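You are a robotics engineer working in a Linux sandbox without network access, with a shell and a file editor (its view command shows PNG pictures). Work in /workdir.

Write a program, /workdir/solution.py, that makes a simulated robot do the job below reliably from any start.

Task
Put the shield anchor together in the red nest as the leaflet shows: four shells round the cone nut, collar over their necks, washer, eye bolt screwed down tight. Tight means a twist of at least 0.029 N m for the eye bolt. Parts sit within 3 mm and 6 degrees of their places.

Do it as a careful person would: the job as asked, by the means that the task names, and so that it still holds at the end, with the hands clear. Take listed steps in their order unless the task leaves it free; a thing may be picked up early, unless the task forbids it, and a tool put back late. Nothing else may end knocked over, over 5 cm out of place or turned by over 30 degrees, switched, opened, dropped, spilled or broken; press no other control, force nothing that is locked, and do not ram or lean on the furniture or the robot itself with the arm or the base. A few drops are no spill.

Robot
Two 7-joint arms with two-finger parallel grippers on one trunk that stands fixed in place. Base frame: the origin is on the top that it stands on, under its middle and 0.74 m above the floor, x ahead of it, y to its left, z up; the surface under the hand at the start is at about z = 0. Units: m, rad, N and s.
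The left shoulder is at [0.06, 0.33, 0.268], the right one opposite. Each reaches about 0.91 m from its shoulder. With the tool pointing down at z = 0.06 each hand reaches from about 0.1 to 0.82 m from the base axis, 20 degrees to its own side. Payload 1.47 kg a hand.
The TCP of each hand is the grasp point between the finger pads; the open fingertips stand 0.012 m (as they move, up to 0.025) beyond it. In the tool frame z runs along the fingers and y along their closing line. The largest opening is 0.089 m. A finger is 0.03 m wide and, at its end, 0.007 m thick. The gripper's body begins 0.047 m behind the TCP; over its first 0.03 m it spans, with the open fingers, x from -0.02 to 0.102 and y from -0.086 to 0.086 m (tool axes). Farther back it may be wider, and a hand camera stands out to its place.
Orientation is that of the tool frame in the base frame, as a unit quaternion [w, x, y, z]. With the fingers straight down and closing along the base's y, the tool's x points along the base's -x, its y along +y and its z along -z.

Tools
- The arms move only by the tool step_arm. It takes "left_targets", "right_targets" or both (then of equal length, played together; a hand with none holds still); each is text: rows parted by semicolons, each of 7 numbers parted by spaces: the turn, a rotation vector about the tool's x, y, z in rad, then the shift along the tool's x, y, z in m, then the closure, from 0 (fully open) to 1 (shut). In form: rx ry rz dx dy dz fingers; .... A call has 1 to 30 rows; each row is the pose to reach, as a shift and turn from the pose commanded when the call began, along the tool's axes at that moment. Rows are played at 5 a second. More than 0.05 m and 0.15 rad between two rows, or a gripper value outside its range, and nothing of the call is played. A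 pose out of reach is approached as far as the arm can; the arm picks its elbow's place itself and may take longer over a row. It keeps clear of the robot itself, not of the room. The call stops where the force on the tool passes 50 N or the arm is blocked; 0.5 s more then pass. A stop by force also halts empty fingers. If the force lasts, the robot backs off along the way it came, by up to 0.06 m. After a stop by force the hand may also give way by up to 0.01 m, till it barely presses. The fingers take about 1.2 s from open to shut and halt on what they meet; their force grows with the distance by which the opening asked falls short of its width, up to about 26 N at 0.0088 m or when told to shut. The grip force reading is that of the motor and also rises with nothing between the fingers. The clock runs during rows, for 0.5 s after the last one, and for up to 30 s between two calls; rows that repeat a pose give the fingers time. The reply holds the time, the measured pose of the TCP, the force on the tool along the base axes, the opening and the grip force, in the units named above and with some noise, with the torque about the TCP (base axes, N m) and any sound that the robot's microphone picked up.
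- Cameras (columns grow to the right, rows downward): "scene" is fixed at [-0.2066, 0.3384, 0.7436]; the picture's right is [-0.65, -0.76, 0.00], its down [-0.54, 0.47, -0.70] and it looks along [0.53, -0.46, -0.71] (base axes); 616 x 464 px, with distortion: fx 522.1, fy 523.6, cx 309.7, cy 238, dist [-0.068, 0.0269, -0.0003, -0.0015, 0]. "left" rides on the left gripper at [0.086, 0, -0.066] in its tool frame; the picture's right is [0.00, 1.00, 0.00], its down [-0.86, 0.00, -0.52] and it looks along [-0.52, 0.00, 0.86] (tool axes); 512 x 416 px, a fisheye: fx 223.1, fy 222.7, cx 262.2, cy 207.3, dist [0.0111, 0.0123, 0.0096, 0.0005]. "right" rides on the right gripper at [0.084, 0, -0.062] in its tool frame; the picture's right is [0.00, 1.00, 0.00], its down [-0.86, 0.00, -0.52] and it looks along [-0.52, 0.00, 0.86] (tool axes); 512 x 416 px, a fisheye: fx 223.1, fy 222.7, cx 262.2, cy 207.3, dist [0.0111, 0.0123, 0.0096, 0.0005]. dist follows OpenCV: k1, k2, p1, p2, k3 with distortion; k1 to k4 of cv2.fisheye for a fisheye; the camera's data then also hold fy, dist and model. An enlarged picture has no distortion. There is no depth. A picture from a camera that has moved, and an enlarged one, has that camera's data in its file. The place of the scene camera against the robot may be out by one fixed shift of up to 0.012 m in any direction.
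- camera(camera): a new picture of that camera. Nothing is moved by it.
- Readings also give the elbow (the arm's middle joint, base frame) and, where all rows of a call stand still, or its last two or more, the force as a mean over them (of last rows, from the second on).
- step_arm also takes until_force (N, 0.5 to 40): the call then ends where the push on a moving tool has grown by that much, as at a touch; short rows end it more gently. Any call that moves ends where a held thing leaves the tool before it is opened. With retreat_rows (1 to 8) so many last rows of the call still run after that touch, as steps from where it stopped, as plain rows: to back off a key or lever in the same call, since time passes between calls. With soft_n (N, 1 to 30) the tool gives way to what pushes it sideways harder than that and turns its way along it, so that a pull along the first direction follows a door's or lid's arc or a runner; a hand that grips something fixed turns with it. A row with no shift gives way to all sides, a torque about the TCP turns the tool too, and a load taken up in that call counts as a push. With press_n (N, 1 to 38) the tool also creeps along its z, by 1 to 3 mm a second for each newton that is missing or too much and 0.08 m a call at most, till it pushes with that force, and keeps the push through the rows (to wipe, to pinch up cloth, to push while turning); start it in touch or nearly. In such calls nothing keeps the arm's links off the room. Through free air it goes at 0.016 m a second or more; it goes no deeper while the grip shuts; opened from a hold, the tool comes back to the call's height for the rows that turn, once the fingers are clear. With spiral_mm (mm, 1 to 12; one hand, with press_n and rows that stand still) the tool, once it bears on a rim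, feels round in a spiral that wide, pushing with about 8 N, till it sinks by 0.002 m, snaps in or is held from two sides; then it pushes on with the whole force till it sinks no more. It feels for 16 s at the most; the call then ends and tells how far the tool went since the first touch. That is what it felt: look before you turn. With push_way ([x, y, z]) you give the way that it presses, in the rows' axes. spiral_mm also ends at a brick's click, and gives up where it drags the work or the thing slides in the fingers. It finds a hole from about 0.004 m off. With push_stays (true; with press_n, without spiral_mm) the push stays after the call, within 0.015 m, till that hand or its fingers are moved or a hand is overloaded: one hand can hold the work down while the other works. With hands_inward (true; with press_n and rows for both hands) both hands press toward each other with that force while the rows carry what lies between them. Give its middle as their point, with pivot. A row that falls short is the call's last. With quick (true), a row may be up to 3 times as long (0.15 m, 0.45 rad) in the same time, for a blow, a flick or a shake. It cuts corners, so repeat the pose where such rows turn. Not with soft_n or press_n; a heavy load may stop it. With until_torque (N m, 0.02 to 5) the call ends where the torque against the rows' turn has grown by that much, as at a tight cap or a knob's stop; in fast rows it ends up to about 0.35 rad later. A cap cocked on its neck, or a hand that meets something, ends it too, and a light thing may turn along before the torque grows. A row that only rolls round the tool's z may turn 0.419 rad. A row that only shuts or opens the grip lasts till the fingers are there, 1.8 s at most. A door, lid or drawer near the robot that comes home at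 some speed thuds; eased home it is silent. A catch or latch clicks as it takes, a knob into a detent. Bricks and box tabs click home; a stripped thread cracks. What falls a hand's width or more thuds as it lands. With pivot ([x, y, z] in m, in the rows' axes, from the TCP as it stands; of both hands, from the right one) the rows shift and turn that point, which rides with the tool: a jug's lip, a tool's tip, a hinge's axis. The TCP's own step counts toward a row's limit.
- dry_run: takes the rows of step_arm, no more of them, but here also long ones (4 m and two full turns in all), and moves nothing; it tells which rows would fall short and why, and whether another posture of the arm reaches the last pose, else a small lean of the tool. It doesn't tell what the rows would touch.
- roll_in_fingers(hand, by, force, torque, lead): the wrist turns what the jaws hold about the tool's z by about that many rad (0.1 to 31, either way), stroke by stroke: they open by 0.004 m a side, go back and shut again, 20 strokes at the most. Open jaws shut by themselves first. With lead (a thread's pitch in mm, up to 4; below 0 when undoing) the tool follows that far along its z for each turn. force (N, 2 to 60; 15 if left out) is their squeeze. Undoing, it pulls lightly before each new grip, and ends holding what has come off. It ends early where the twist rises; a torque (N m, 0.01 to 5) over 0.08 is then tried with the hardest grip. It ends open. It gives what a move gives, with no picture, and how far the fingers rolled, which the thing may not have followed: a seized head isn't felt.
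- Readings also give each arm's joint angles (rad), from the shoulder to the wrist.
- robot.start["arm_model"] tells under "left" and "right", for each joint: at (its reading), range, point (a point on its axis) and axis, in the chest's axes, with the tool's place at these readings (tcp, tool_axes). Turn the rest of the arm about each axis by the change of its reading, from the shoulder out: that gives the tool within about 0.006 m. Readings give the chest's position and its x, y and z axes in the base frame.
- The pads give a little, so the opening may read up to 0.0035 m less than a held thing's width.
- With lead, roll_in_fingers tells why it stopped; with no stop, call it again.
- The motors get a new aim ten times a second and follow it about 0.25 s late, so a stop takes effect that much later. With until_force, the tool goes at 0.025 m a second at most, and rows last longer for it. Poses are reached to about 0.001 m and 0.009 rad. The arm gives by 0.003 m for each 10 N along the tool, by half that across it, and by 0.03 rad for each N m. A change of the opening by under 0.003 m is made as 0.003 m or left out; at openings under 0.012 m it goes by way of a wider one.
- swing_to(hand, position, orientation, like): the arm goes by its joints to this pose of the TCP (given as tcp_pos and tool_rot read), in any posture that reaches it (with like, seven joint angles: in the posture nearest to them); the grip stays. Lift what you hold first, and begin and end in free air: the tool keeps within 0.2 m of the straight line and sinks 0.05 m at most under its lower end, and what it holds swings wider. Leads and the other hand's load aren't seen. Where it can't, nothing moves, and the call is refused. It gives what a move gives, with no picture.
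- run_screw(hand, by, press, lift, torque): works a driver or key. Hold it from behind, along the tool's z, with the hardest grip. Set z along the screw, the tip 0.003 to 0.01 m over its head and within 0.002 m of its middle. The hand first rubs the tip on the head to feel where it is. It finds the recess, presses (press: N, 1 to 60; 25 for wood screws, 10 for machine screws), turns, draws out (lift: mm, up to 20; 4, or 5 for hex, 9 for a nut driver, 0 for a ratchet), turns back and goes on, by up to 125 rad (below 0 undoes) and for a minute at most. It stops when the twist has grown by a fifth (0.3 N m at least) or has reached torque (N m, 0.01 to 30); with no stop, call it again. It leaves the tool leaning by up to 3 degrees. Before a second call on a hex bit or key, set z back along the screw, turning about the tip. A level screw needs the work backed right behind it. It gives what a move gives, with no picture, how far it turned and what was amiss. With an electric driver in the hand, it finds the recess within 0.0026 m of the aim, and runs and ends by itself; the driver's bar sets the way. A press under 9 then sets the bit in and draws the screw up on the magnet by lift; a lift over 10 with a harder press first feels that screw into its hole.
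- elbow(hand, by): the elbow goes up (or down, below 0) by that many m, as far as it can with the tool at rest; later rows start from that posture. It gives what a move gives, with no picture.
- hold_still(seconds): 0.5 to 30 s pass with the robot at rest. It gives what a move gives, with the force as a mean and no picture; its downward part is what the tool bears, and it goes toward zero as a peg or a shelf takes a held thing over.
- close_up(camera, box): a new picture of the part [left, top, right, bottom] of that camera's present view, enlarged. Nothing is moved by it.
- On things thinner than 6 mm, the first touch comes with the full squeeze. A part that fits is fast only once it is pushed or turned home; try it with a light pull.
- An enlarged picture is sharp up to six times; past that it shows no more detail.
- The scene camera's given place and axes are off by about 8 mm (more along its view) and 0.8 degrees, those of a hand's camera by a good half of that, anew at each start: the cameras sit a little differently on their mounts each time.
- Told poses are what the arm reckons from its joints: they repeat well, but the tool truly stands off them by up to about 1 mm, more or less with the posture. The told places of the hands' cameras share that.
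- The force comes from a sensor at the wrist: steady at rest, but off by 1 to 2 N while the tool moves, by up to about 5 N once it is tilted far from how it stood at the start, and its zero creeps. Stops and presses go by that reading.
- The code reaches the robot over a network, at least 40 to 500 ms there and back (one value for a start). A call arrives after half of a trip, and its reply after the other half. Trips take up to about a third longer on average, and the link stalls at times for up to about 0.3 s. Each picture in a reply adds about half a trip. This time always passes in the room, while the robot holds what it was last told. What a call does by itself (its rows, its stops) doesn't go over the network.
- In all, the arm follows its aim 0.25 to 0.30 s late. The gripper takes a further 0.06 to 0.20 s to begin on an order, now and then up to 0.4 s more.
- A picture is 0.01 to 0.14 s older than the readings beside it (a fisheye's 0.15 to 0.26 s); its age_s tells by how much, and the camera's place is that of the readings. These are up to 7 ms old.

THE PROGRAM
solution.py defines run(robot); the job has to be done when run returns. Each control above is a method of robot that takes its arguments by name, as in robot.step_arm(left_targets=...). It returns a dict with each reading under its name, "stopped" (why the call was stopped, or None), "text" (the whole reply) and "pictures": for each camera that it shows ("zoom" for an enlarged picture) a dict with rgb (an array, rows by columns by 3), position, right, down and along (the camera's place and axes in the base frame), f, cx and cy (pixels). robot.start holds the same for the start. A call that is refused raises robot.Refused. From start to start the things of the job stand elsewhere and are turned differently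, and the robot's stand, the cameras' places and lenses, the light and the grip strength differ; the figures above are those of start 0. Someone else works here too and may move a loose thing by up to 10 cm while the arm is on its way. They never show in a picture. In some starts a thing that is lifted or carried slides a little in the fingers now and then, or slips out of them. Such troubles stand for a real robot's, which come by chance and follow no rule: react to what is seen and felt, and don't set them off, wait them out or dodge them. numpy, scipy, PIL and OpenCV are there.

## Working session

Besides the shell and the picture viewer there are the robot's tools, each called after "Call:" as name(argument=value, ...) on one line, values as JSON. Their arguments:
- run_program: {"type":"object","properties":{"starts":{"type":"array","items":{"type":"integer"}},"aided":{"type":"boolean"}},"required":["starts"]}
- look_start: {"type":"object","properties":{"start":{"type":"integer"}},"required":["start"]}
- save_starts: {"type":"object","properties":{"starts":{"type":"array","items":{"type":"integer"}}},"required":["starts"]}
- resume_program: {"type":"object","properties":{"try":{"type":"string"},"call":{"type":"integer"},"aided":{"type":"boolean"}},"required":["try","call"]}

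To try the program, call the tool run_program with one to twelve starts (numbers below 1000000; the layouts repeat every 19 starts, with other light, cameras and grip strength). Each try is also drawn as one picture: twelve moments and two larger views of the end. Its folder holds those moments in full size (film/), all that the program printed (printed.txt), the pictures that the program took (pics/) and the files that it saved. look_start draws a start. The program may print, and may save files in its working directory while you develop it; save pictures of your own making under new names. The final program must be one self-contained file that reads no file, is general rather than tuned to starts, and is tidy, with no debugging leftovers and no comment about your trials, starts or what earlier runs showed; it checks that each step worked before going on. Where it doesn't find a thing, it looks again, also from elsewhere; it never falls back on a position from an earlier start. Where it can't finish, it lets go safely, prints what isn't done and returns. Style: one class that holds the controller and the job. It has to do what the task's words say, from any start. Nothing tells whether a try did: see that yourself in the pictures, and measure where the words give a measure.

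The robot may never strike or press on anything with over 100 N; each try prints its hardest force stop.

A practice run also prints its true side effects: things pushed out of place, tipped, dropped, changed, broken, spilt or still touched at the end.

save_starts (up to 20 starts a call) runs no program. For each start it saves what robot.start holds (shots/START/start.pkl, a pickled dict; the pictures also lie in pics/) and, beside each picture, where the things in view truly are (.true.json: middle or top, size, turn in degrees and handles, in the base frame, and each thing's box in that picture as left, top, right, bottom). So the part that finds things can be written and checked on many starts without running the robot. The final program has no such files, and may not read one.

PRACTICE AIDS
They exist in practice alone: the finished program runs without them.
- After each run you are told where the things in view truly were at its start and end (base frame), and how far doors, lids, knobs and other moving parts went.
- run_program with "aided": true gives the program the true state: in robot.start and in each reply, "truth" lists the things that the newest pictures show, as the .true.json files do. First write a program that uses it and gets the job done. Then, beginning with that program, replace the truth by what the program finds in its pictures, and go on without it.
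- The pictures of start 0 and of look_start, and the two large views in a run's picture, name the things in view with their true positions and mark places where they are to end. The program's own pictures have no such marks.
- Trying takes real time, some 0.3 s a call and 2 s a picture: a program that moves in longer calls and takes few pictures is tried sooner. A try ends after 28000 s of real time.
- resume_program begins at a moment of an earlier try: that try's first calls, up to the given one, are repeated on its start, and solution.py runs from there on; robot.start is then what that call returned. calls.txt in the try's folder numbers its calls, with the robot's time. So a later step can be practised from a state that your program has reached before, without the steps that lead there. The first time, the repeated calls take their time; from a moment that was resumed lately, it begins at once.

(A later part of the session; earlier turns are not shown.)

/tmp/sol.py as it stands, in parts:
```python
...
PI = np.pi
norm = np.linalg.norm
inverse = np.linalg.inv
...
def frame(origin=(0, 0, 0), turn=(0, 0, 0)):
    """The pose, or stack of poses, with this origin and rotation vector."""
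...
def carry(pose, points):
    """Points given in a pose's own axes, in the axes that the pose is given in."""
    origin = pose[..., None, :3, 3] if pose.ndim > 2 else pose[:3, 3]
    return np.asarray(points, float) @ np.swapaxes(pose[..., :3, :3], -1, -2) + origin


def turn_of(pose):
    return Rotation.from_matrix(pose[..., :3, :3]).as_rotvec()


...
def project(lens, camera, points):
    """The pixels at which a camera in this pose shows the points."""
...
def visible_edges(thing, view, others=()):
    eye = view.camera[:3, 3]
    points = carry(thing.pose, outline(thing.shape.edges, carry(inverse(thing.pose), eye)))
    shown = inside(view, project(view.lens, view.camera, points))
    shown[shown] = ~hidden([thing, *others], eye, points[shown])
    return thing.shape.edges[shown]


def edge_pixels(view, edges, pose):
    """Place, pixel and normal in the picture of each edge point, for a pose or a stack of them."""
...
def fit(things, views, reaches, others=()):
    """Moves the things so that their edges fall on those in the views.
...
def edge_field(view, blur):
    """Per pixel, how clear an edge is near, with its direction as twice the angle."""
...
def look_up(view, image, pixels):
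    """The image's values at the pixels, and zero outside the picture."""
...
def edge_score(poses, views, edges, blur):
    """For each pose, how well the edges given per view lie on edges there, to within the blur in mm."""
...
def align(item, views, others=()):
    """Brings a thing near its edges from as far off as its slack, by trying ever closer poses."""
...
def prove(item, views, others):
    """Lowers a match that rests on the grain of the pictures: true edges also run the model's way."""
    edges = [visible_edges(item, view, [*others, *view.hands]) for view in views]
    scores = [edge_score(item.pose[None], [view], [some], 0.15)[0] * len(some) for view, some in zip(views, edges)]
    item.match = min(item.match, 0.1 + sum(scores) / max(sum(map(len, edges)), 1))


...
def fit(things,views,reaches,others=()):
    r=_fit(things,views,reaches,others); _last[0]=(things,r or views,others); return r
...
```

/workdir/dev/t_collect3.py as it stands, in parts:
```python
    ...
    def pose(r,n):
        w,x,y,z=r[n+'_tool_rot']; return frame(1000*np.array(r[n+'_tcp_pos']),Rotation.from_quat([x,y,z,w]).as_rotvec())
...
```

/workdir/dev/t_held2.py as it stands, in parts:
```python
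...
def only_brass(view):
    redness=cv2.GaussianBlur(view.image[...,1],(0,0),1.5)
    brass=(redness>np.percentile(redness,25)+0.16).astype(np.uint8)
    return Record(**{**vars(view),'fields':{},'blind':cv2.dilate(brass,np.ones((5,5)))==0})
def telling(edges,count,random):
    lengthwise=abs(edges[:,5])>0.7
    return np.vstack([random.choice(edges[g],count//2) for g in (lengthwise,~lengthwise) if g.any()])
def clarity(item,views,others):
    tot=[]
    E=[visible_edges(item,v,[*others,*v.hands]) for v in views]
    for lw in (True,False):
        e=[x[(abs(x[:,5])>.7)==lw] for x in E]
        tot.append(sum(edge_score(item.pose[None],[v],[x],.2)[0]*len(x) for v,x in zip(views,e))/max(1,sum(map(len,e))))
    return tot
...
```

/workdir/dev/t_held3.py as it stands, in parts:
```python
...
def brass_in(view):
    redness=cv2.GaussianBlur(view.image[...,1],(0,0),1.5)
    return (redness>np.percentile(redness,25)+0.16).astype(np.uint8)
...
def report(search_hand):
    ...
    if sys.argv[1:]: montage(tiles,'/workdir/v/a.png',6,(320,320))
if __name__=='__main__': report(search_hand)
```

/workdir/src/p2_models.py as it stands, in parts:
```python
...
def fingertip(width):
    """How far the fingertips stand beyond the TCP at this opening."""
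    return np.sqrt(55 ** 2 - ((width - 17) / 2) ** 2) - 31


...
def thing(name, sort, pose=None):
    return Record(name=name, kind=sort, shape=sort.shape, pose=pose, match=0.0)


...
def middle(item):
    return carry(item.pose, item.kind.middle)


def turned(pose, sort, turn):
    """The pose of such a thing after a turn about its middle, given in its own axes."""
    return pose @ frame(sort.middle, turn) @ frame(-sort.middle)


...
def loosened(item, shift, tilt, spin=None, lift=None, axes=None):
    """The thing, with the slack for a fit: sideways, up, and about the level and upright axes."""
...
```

View /workdir/v/a.png

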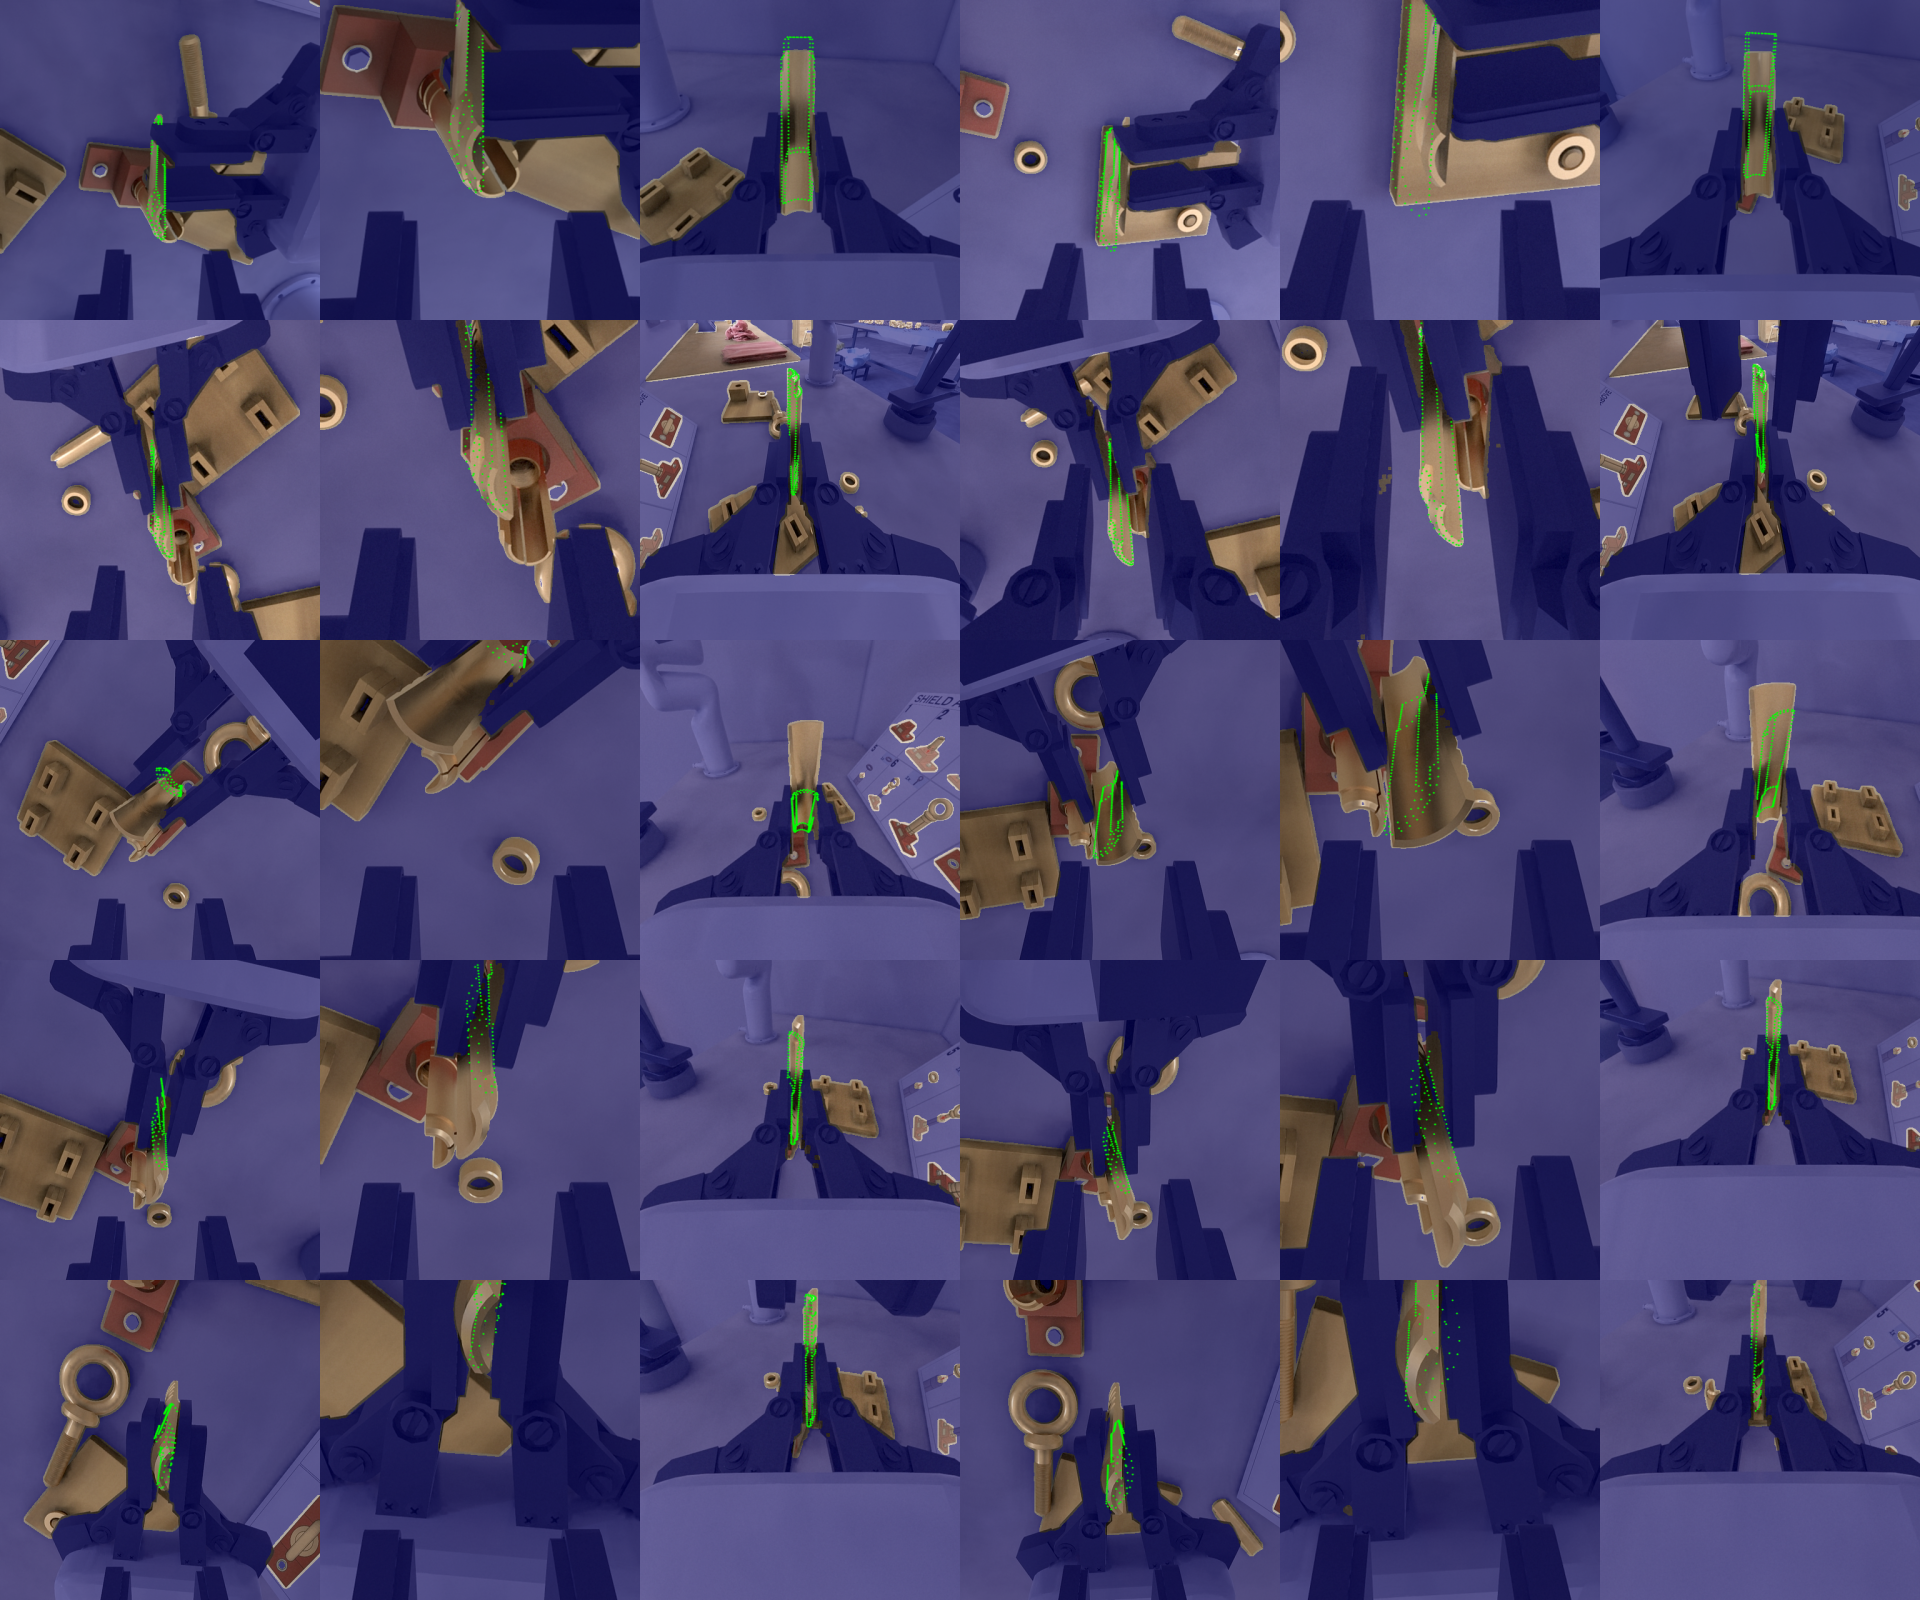

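```bash
cd /workdir/dev; cat > t_held5.py <<'E'
from t_held3 import *
import os
SIL=float(os.environ.get('SIL',1)); N=int(os.environ.get('N',6000))
def search_hand(sort,pose,hold,width,views):
    random=np.random.default_rng(0); maps=[brass_in(v) for v in views]; views=[only_brass(v) for v in views]
    if width<10: hold=turned(hold,sort,(0,0,PI/2))
    axes=pose@frame((0,0,fingertip(width)-6)); slack=np.array([12,.7,6,.25,.22,.005])
    out=[]
    for turn in [(0,0,0),*sort.twins]:
        t=thing('',sort,pose@turned(hold,sort,turn)); t.pose=pose@frame((0,-carry(inverse(pose)@t.pose,sort.middle)[1],0))@inverse(pose)@t.pose
        start=t.pose; piv=frame(middle(t),turn_of(pose))
        twists=random.normal(0,slack,(N,6))
        for blur,keep in ((1.5,100),(1.1,50),(.8,30),(.6,20),(.5,20)):
            edges=[visible_edges(t,v,v.hands) for v in views]; edges=[telling(e,80,random) if len(e) else e for e in edges]
            poses=piv@frame(twists[:,:3],twists[:,3:]*(0,1,1))@frame(turn=twists[:,3:]*(1,0,0))@inverse(piv)@start
            v,m=views[-1],maps[-1]
            sil=look_up(v,m,project(v.lens,v.camera,carry(poses,sort.body))).mean(1)
            score=edge_score(poses,views,edges,blur)/3+SIL*sil-.002*np.sum((twists/slack)**2,1)
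            order=np.argsort(-score); t.pose=poses[order[0]]; parents=twists[order[:keep]]
            twists=np.vstack([parents,np.repeat(parents,15,0)+random.normal(0,np.array([1,.3,1,.08,.02,.002])*blur,(15*keep,6))])
        loosened(t,1,.03,.1)
        v=fit([t],views,(2,1.5,1,.7)); m=t.match; prove(t,v,[]); t.c=clarity(t,v,[]); t.v=v; t.m=m; out.append(t)
    return sorted(out,key=lambda t:-sum(t.c))[:2]
if __name__=='__main__': report(search_hand)
E
python t_held5.py
```

```text
0 6_start0 294 | mid[ 1.  1. 23.] pitch  20 roll -11 m0.84/0.84 c0.89 0.63 | mid[-1.  1. 23.] pitch -19 roll -26 m0.53/0.53 c0.62 0.34  7.9s [0.09 0.13 1.01]
1 6_start0 294 | mid[ 0.  1. 22.] pitch  20 roll -11 m0.78/0.78 c0.84 0.71 | mid[-4.  2. 21.] pitch  20 roll 170 m0.54/0.54 c0.80 0.12  7.7s [-0.25  0.    0.5 ]
2 6_start3 363 | mid[-1. -1. 26.] pitch  16 roll 142 m0.56/0.56 c0.78 0.12 | mid[-3.  1. 28.] pitch  18 roll  -8 m0.48/0.48 c0.61 0.26  8.1s [-1.71  2.58 -1.19]
3 6_start3 363 | mid[ 1.  0. 24.] pitch  19 roll   1 m0.80/0.80 c0.82 0.61 | mid[-7.  1. 21.] pitch -19 roll-177 m0.55/0.55 c0.74 0.23  7.5s [-0.1   0.07 -1.53]
4 6_start7 415 | mid[ 8. -0. 15.] pitch   8 roll-178 m0.85/0.85 c0.80 0.74 | mid[ 9. -1. 13.] pitch -13 roll-171 m0.50/0.50 c0.59 0.30  7.9s [-0.12  0.45  1.04]
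5 6_start7 415 | mid[-7.  1. 15.] pitch   3 roll-179 m0.42/0.42 c0.52 0.31 | mid[-1. -1. 15.] pitch  -6 roll  10 m0.52/0.50 c0.46 0.30  8.1s [-0.94 -0.   -0.49]
6 7_start5 241 | mid[-5. -0. 28.] pitch   0 roll  80 m0.60/0.60 c0.55 0.51 | mid[-14.  -0.  31.] pitch  -2 roll  68 m0.62/0.51 c0.51 0.21  7.5s [ 0.96 -0.81  0.73]
7 7_start5 241 | mid[-2.  0. 30.] pitch   2 roll  71 m0.63/0.59 c0.53 0.43 | mid[-2. -0. 29.] pitch   2 roll-111 m0.52/0.52 c0.67 0.21  8.8s [0.99 0.05 0.44]
8 7_start5 501 | mid[19. -0. 15.] pitch  11 roll -11 m0.73/0.73 c0.80 0.53 | mid[20.  1. 15.] pitch  -9 roll -17 m0.54/0.54 c0.66 0.33  6.5s [-0.69  1.05  0.31]
9 7_start5 501 | mid[ 1. -0. 14.] pitch  21 roll 123 m0.55/0.55 c0.61 0.30 | mid[-22.  -2.  28.] pitch -25 roll 107 m0.59/0.52 c0.60 0.21  7.9s [0.45 0.01 0.14]
10 7_start5 501 | mid[12.  0. 16.] pitch  14 roll-119 m0.55/0.52 c0.58 0.17 | mid[19. -1. 13.] pitch   9 roll  27 m0.45/0.45 c0.48 0.21  7.7s [-1.22  1.07  0.89]
11 7_start5 501 | mid[22. -0.  8.] pitch  12 roll-148 m0.52/0.47 c0.60 0.17 | mid[17. -2. 11.] pitch -12 roll-148 m0.48/0.44 c0.57 0.14  6.7s [ 0.82  0.19 -0.44]
12 7_start5 501 | mid[11. -1. 22.] pitch  10 roll -13 m0.61/0.61 c0.59 0.33 | mid[ 8.  1. 19.] pitch  16 roll 140 m0.60/0.56 c0.64 0.22  6.5s [-0.86  0.12 -0.13]
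13 7_start5 501 | mid[16.  2. 10.] pitch -23 roll 135 m0.49/0.46 c0.66 0.13 | mid[20.  1. 23.] pitch -15 roll -16 m0.46/0.46 c0.51 0.24  6.6s [0.07 0.55 0.91]
14 7_start5 501 | mid[17. -1. 17.] pitch   8 roll -20 m0.42/0.42 c0.40 0.28 | mid[14. -1. 19.] pitch  -7 roll -24 m0.34/0.34 c0.45 0.17  7.7s [-0.26 -0.96 -0.52]
15 7_start5 705 | mid[ 6.  0. 14.] pitch  -1 roll 100 m0.54/0.44 c0.47 0.19 | mid[-1.  0. 16.] pitch   1 roll 105 m0.50/0.43 c0.47 0.20  7.9s [-0.22  1.2  -0.47]
16 7_start5 705 | mid[-7. -0. 13.] pitch  10 roll  77 m0.61/0.57 c0.67 0.21 | mid[-7.  1.  9.] pitch -15 roll -94 m0.52/0.52 c0.47 0.35  8.0s [-0.62 -0.21 -0.2 ]
17 7_start5 705 | mid[-24.   0.  16.] pitch -19 roll  92 m0.64/0.61 c0.56 0.44 | mid[10.  0.  5.] pitch  -1 roll -84 m0.50/0.50 c0.57 0.35  9.7s [-0.77 -0.19  0.39]
18 7_start5 705 | mid[-6.  1. 10.] pitch   4 roll -76 m0.44/0.44 c0.53 0.37 | mid[ 1.  0. 14.] pitch -10 roll 108 m0.50/0.50 c0.66 0.24  7.2s [ 0.08  0.63 -0.4 ]
19 7_start5 705 | mid[ 4. -0. 10.] pitch  14 roll  85 m0.50/0.50 c0.64 0.28 | mid[2. 1. 9.] pitch   8 roll -77 m0.52/0.52 c0.53 0.35  8.0s [-0.52 -0.46 -0.61]
20 7_start5 705 | mid[ 2.  1. 16.] pitch  -3 roll -86 m0.48/0.48 c0.39 0.47 | mid[ 3. -0. 20.] pitch  -6 roll  97 m0.49/0.49 c0.51 0.35  6.8s [ 0.12  0.64 -0.55]
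21 7_start5 705 | mid[ 1.  0. 18.] pitch -16 roll -94 m0.52/0.52 c0.70 0.36 | mid[ 5.  1. 11.] pitch   6 roll-102 m0.60/0.60 c0.64 0.38  6.8s [-1.78  1.21  0.47]
```

```bash
cd /workdir/dev; cat > t_held6.py <<'E'
from t_held3 import *
import os
HALO=float(os.environ.get('HALO',1)); N=int(os.environ.get('N',6000))
def search_hand(sort,pose,hold,width,views):
    random=np.random.default_rng(0); maps=[cv2.GaussianBlur(brass_in(v).astype(np.float32),(0,0),1.5) for v in views]; views=[only_brass(v) for v in views]
    if width<10: hold=turned(hold,sort,(0,0,PI/2))
    slack=np.array([12,.7,6,.25,.25,.005])
    body=random.choice(sort.shape.surface,80); out=[]
    beyond=sort.middle+(body-sort.middle)*(0,0,1)
    beyond=np.array([sort.middle+(0,0,s*d) for s in (1,-1) for d in (50,54,58)])
    for turn in [(0,0,0),*sort.twins]:
        t=thing('',sort,pose@turned(hold,sort,turn)); t.pose=pose@frame((0,-carry(inverse(pose)@t.pose,sort.middle)[1],0))@inverse(pose)@t.pose
        start=t.pose; piv=frame(middle(t),turn_of(pose))
        twists=random.normal(0,slack,(N,6))
        for blur,keep in ((3,100),(2,50),(1.4,30),(1,20),(.7,20)):
            poses=piv@frame(twists[:,:3],twists[:,3:]*(0,1,1))@frame(turn=twists[:,3:]*(1,0,0))@inverse(piv)@start
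            sil=[look_up(v,m,project(v.lens,v.camera,carry(poses,body))).mean(1) for v,m in zip(views,maps)]
            v,m=views[-1],maps[-1]
            score=sil[0]+2*sil[-1]+sil[1]*.5-HALO*.5*look_up(v,m,project(v.lens,v.camera,carry(poses,beyond))).mean(1)-.002*np.sum((twists/slack)**2,1)
            order=np.argsort(-score); t.pose=poses[order[0]]; parents=twists[order[:keep]]
            twists=np.vstack([parents,np.repeat(parents,15,0)+random.normal(0,np.array([1,.2,1,.08,.02,.002])*blur,(15*keep,6))])
        loosened(t,2,.05,.15); t.axes=frame(middle(t),turn_of(pose)); t.slack=np.array([2,.7,2,.15,.04,.005]); align(t,views)
        v=fit([t],views,(2,1.5,1,.7)); m=t.match; prove(t,v,[]); t.c=clarity(t,v,[]); t.v=v; t.m=score.max(); out.append(t)
    return sorted(out,key=lambda t:-sum(t.c))[:2]
if __name__=='__main__': report(search_hand)
E
python t_held6.py
```

```text
0 6_start0 294 | mid[ 1. -1. 24.] pitch  21 roll -30 m2.91/0.50 c0.54 0.28 | mid[-1.  3. 25.] pitch -19 roll -38 m2.77/0.47 c0.52 0.28  4.3s [-0.79  1.73  1.39]
1 6_start0 294 | mid[-7.  1. 24.] pitch -14 roll -15 m2.76/0.40 c0.51 0.35 | mid[-8.  1. 23.] pitch  21 roll -15 m2.95/0.45 c0.57 0.16  4.3s [ 0.18 -2.13  0.75]
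2 6_start3 363 | mid[-3.  2. 25.] pitch -17 roll-143 m3.02/0.54 c0.73 0.14 | mid[-4. -1. 28.] pitch  20 roll  27 m3.03/0.50 c0.65 0.17  4.3s [-0.36  1.56 -1.35]
3 6_start3 363 | mid[-9.  1. 26.] pitch -16 roll 159 m3.04/0.54 c0.86 0.14 | mid[-10.   0.  28.] pitch -16 roll -11 m2.95/0.47 c0.55 0.35  4.4s [-0.94  2.67 -1.68]
4 6_start7 415 | mid[ 7. -2. 25.] pitch  -8 roll  16 m2.92/0.33 c0.25 0.21 | mid[ 9.  2. 25.] pitch  12 roll  48 m2.92/0.31 c0.26 0.11  4.6s [ 0.57  0.64 -0.89]
5 6_start7 415 | mid[-8.  0. 18.] pitch  -3 roll 167 m2.71/0.45 c0.57 0.16 | mid[-7.  0. 24.] pitch  11 roll  -3 m2.62/0.40 c0.33 0.34  4.8s [-0.65 -0.72  1.01]
6 7_start5 241 | mid[ 5. -0. 44.] pitch  21 roll-100 m3.14/0.48 c0.50 0.28 | mid[ 7.  0. 35.] pitch -22 roll  83 m3.08/0.44 c0.37 0.28  4.1s [ 0.46 -2.4   0.72]
7 7_start5 241 | mid[14. -1. 36.] pitch -28 roll  92 m2.99/0.44 c0.48 0.15 | mid[ 5.  2. -1.] pitch -48 roll  98 m2.71/0.45 c0.55 -0.00  4.7s [-0.72 -1.24  0.88]
8 7_start5 501 | mid[19.  0. 15.] pitch  11 roll -11 m2.57/0.71 c0.78 0.53 | mid[19.  1. 15.] pitch  -9 roll -17 m2.49/0.54 c0.71 0.34  4.1s [-0.54  0.99  0.26]
9 7_start5 501 | mid[15. -0. 13.] pitch -16 roll 130 m3.21/0.45 c0.54 0.19 | mid[21. -1. 22.] pitch  24 roll -51 m3.21/0.48 c0.47 0.16  4.1s [ 0.87 -0.94 -0.59]
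10 7_start5 501 | mid[21.  2. 29.] pitch -24 roll  18 m3.17/0.36 c0.29 0.25 | mid[21.  1. 31.] pitch  29 roll  30 m3.11/0.32 c0.29 0.10  3.4s [ 0.09 -4.02 -0.43]
11 7_start5 501 | mid[16. -1. 10.] pitch -11 roll-145 m2.96/0.45 c0.57 0.13 | mid[19. -1. 11.] pitch  -9 roll  35 m2.96/0.44 c0.57 0.09  3.5s [ 0.24 -0.47  0.68]
12 7_start5 501 | mid[16.  1. 22.] pitch -15 roll -37 m3.26/0.57 c0.59 0.15 | mid[21. -0. 14.] pitch  19 roll -46 m3.22/0.51 c0.55 0.16  4.5s [-0.86  0.99 -0.86]
13 7_start5 501 | mid[15.  1. 20.] pitch -10 roll -39 m3.32/0.55 c0.57 0.14 | mid[20.  1. 21.] pitch  18 roll -36 m3.23/0.48 c0.52 0.09  4.0s [-0.25 -1.48  0.55]
14 7_start5 501 | mid[20.  1. 15.] pitch -13 roll -41 m3.33/0.39 c0.40 0.14 | mid[15.  1. 23.] pitch   3 roll -39 m3.24/0.35 c0.31 0.23  3.7s [ 0.31 -0.73  0.12]
15 7_start5 705 | mid[20.  1. 42.] pitch  43 roll  89 m2.69/0.41 c0.37 0.21 | mid[13. -1. 36.] pitch -28 roll  76 m3.03/0.37 c0.33 0.18  4.1s [-0.02  0.69  0.55]
16 7_start5 705 | mid[15. -2. 33.] pitch -37 roll -98 m2.73/0.45 c0.49 0.10 | mid[13. -2. 40.] pitch  35 roll  84 m2.46/0.36 c0.29 0.23  3.7s [ 0.67 -0.7  -0.83]
17 7_start5 705 | mid[22. -1. 31.] pitch -45 roll -95 m2.55/0.44 c0.49 0.20 | mid[10. -1. 33.] pitch  31 roll -97 m2.44/0.43 c0.42 0.17  4.7s [0.57 0.1  0.78]
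18 7_start5 705 | mid[ 5. -1. 13.] pitch  21 roll -84 m2.80/0.53 c0.75 0.08 | mid[7. 0. 7.] pitch   4 roll  85 m2.61/0.43 c0.60 0.15  3.6s [-0.9  -1.1  -0.27]
19 7_start5 705 | mid[ 7. -0.  9.] pitch  15 roll -92 m2.87/0.49 c0.62 0.24 | mid[ 4.  0. 15.] pitch   9 roll  85 m2.68/0.49 c0.58 0.27  3.9s [-0.86  1.81  1.29]
20 7_start5 705 | mid[ 3. -1. 11.] pitch   8 roll -87 m2.80/0.51 c0.51 0.42 | mid[ 7. -1. 13.] pitch   4 roll  84 m2.63/0.52 c0.52 0.32  4.0s [0.47 0.7  0.24]
21 7_start5 705 | mid[ 4. -0. 13.] pitch   6 roll -91 m2.96/0.58 c0.73 0.30 | mid[ 1. -0.  9.] pitch  11 roll  84 m2.78/0.43 c0.59 0.21  4.2s [-0.46  1.77  1.22]
```

```bash
cd /workdir/dev; cat > t_held7.py <<'E'
from t_held3 import *
import os
SIL=float(os.environ.get('SIL',.5)); N=int(os.environ.get('N',8000)); CL=float(os.environ.get('CL',.8))
def edge_score2(poses, views, edges, blur):
    if len(poses) > 400:
        return np.concatenate([edge_score2(half, views, edges, blur) for half in np.array_split(poses, 2)])
    score = np.zeros(len(poses))
    for view, some in zip(views, edges):
        if len(some):
            points, pixels, normals = edge_pixels(view, some, poses)
            scale = view.lens['f'] / norm(points[0].mean(0) - view.camera[:3, 3])
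            field = look_up(view, edge_field(view, blur * scale), pixels)
            x, y = np.moveaxis(normals, -1, 0)
            score += np.mean(np.clip(field[..., 0] * (x * x - y * y) + field[..., 1] * 2 * x * y,-CL/2,CL), 1)
    return score
def search_hand(sort,pose,hold,width,views):
    random=np.random.default_rng(0); maps=[brass_in(v) for v in views]; views=[only_brass(v) for v in views]
    if width<10: hold=turned(hold,sort,(0,0,PI/2))
    slack=np.array([12,.7,6,.2,.25,.005])
    out=[]
    for turn in [(0,0,0),*sort.twins]:
        t=thing('',sort,pose@turned(hold,sort,turn)); h=inverse(pose)@t.pose; mid=carry(h,sort.middle); t.pose=pose@frame((0,-mid[1],22-mid[2]))@h
        start=t.pose; piv=frame(middle(t),turn_of(pose))
        twists=random.normal(0,slack,(N,6))
        for blur,keep in ((1.5,100),(1.1,60),(.8,40),(.6,20),(.5,20)):
            edges=[visible_edges(t,v,v.hands) for v in views]; edges=[telling(e,80,random) if len(e) else e for e in edges]
            poses=piv@frame(twists[:,:3],twists[:,3:]*(0,1,1))@frame(turn=twists[:,3:]*(1,0,0))@inverse(piv)@start
            v,m=views[-1],maps[-1]
            sil=look_up(v,m,project(v.lens,v.camera,carry(poses,sort.body))).mean(1)
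            score=edge_score2(poses,views,edges,blur)/3+SIL*sil-.002*np.sum((twists/slack)**2,1)
            order=np.argsort(-score); t.pose=poses[order[0]]; parents=twists[order[:keep]]
            twists=np.vstack([parents,np.repeat(parents,15,0)+random.normal(0,np.array([1,.3,1,.08,.02,.002])*blur,(15*keep,6))])
        loosened(t,1,.03,.1)
        v=fit([t],views,(2,1.5,1,.7)); m=t.match; prove(t,v,[]); t.c=clarity(t,v,[]); t.v=v; t.m=m; out.append(t)
    return sorted(out,key=lambda t:-sum(t.c))[:2]
if __name__=='__main__': report(search_hand)
E
python t_held7.py 0 2 4 5 6 7 8 9 12 15 16 18 20 21
```

```text
0 6_start0 294 | mid[ 1.  1. 23.] pitch  20 roll -11 m0.84/0.84 c0.88 0.62 | mid[-0.  0. 23.] pitch  20 roll 173 m0.60/0.60 c0.85 0.09  7.5s [0.2  0.25 1.21]
2 6_start3 363 | mid[ 0. -1. 24.] pitch  19 roll   0 m0.84/0.84 c0.83 0.60 | mid[-3.  0. 26.] pitch -20 roll  13 m0.51/0.51 c0.61 0.27  8.0s [-2.01  1.04  1.43]
4 6_start7 415 | mid[ 8. -0. 14.] pitch   8 roll-178 m0.85/0.85 c0.82 0.73 | mid[ 5. -1. 15.] pitch  -6 roll 163 m0.49/0.49 c0.48 0.35  9.4s [-0.36  0.15  0.72]
5 6_start7 415 | mid[ 5. -0. 18.] pitch  -6 roll-178 m0.49/0.49 c0.66 0.34 | mid[-8. -0. 17.] pitch   1 roll-164 m0.40/0.40 c0.51 0.28  9.3s [-0.66 -0.49 -1.5 ]
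6 7_start5 241 | mid[-3. -1. 26.] pitch   1 roll  81 m0.66/0.65 c0.57 0.56 | mid[-12.   1.  32.] pitch -11 roll-102 m0.43/0.43 c0.51 0.24  8.2s [ 1.04 -0.98 -0.1 ]
7 7_start5 241 | mid[ 3.  0. 25.] pitch  -1 roll  81 m0.54/0.54 c0.52 0.60 | mid[-28.   1.  23.] pitch -18 roll -72 m0.55/0.55 c0.60 0.32  9.3s [ 0.43 -0.83 -0.88]
8 7_start5 501 | mid[19. -0. 15.] pitch  11 roll -11 m0.74/0.74 c0.78 0.53 | mid[20.  1. 15.] pitch  -9 roll -17 m0.51/0.51 c0.67 0.33  8.1s [-0.8   1.1   0.51]
9 7_start5 501 | mid[ 6. -1. 18.] pitch  15 roll 133 m0.62/0.59 c0.72 0.15 | mid[-6. -2. 18.] pitch -23 roll 137 m0.56/0.48 c0.73 0.10  7.9s [ 0.88  0.03 -0.34]
12 7_start5 501 | mid[19. -1. 17.] pitch  11 roll -12 m0.70/0.70 c0.71 0.48 | mid[ 2.  1. 21.] pitch  19 roll 139 m0.58/0.57 c0.62 0.24  8.2s [-2.09  1.97 -0.08]
15 7_start5 705 | mid[17.  0. 11.] pitch   3 roll -85 m0.56/0.50 c0.49 0.25 | mid[14.  0. 11.] pitch   1 roll -82 m0.49/0.46 c0.42 0.26  7.9s [-0.05 -0.47  0.09]
16 7_start5 705 | mid[11. -0. 11.] pitch   6 roll -85 m0.64/0.57 c0.54 0.34 | mid[-4.  1. 16.] pitch   0 roll 112 m0.54/0.47 c0.59 0.15  8.2s [-1.47  1.43  1.23]
18 7_start5 705 | mid[-5.  1.  9.] pitch   5 roll -76 m0.41/0.41 c0.54 0.37 | mid[-3.  1. 16.] pitch -10 roll 108 m0.49/0.49 c0.65 0.16  7.9s [0.18 0.15 0.57]
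20 7_start5 705 | mid[-4. -0. 18.] pitch  -1 roll  91 m0.55/0.55 c0.50 0.40 | mid[-2.  0. 17.] pitch   2 roll 104 m0.50/0.50 c0.63 0.21  8.2s [-0.96  0.57 -1.18]
21 7_start5 705 | mid[ 5. -0. 18.] pitch   0 roll -91 m0.72/0.72 c0.83 0.47 | mid[-1.  0. 19.] pitch  -5 roll -96 m0.51/0.51 c0.61 0.32  9.2s [-0.91  4.15 -0.48]
```

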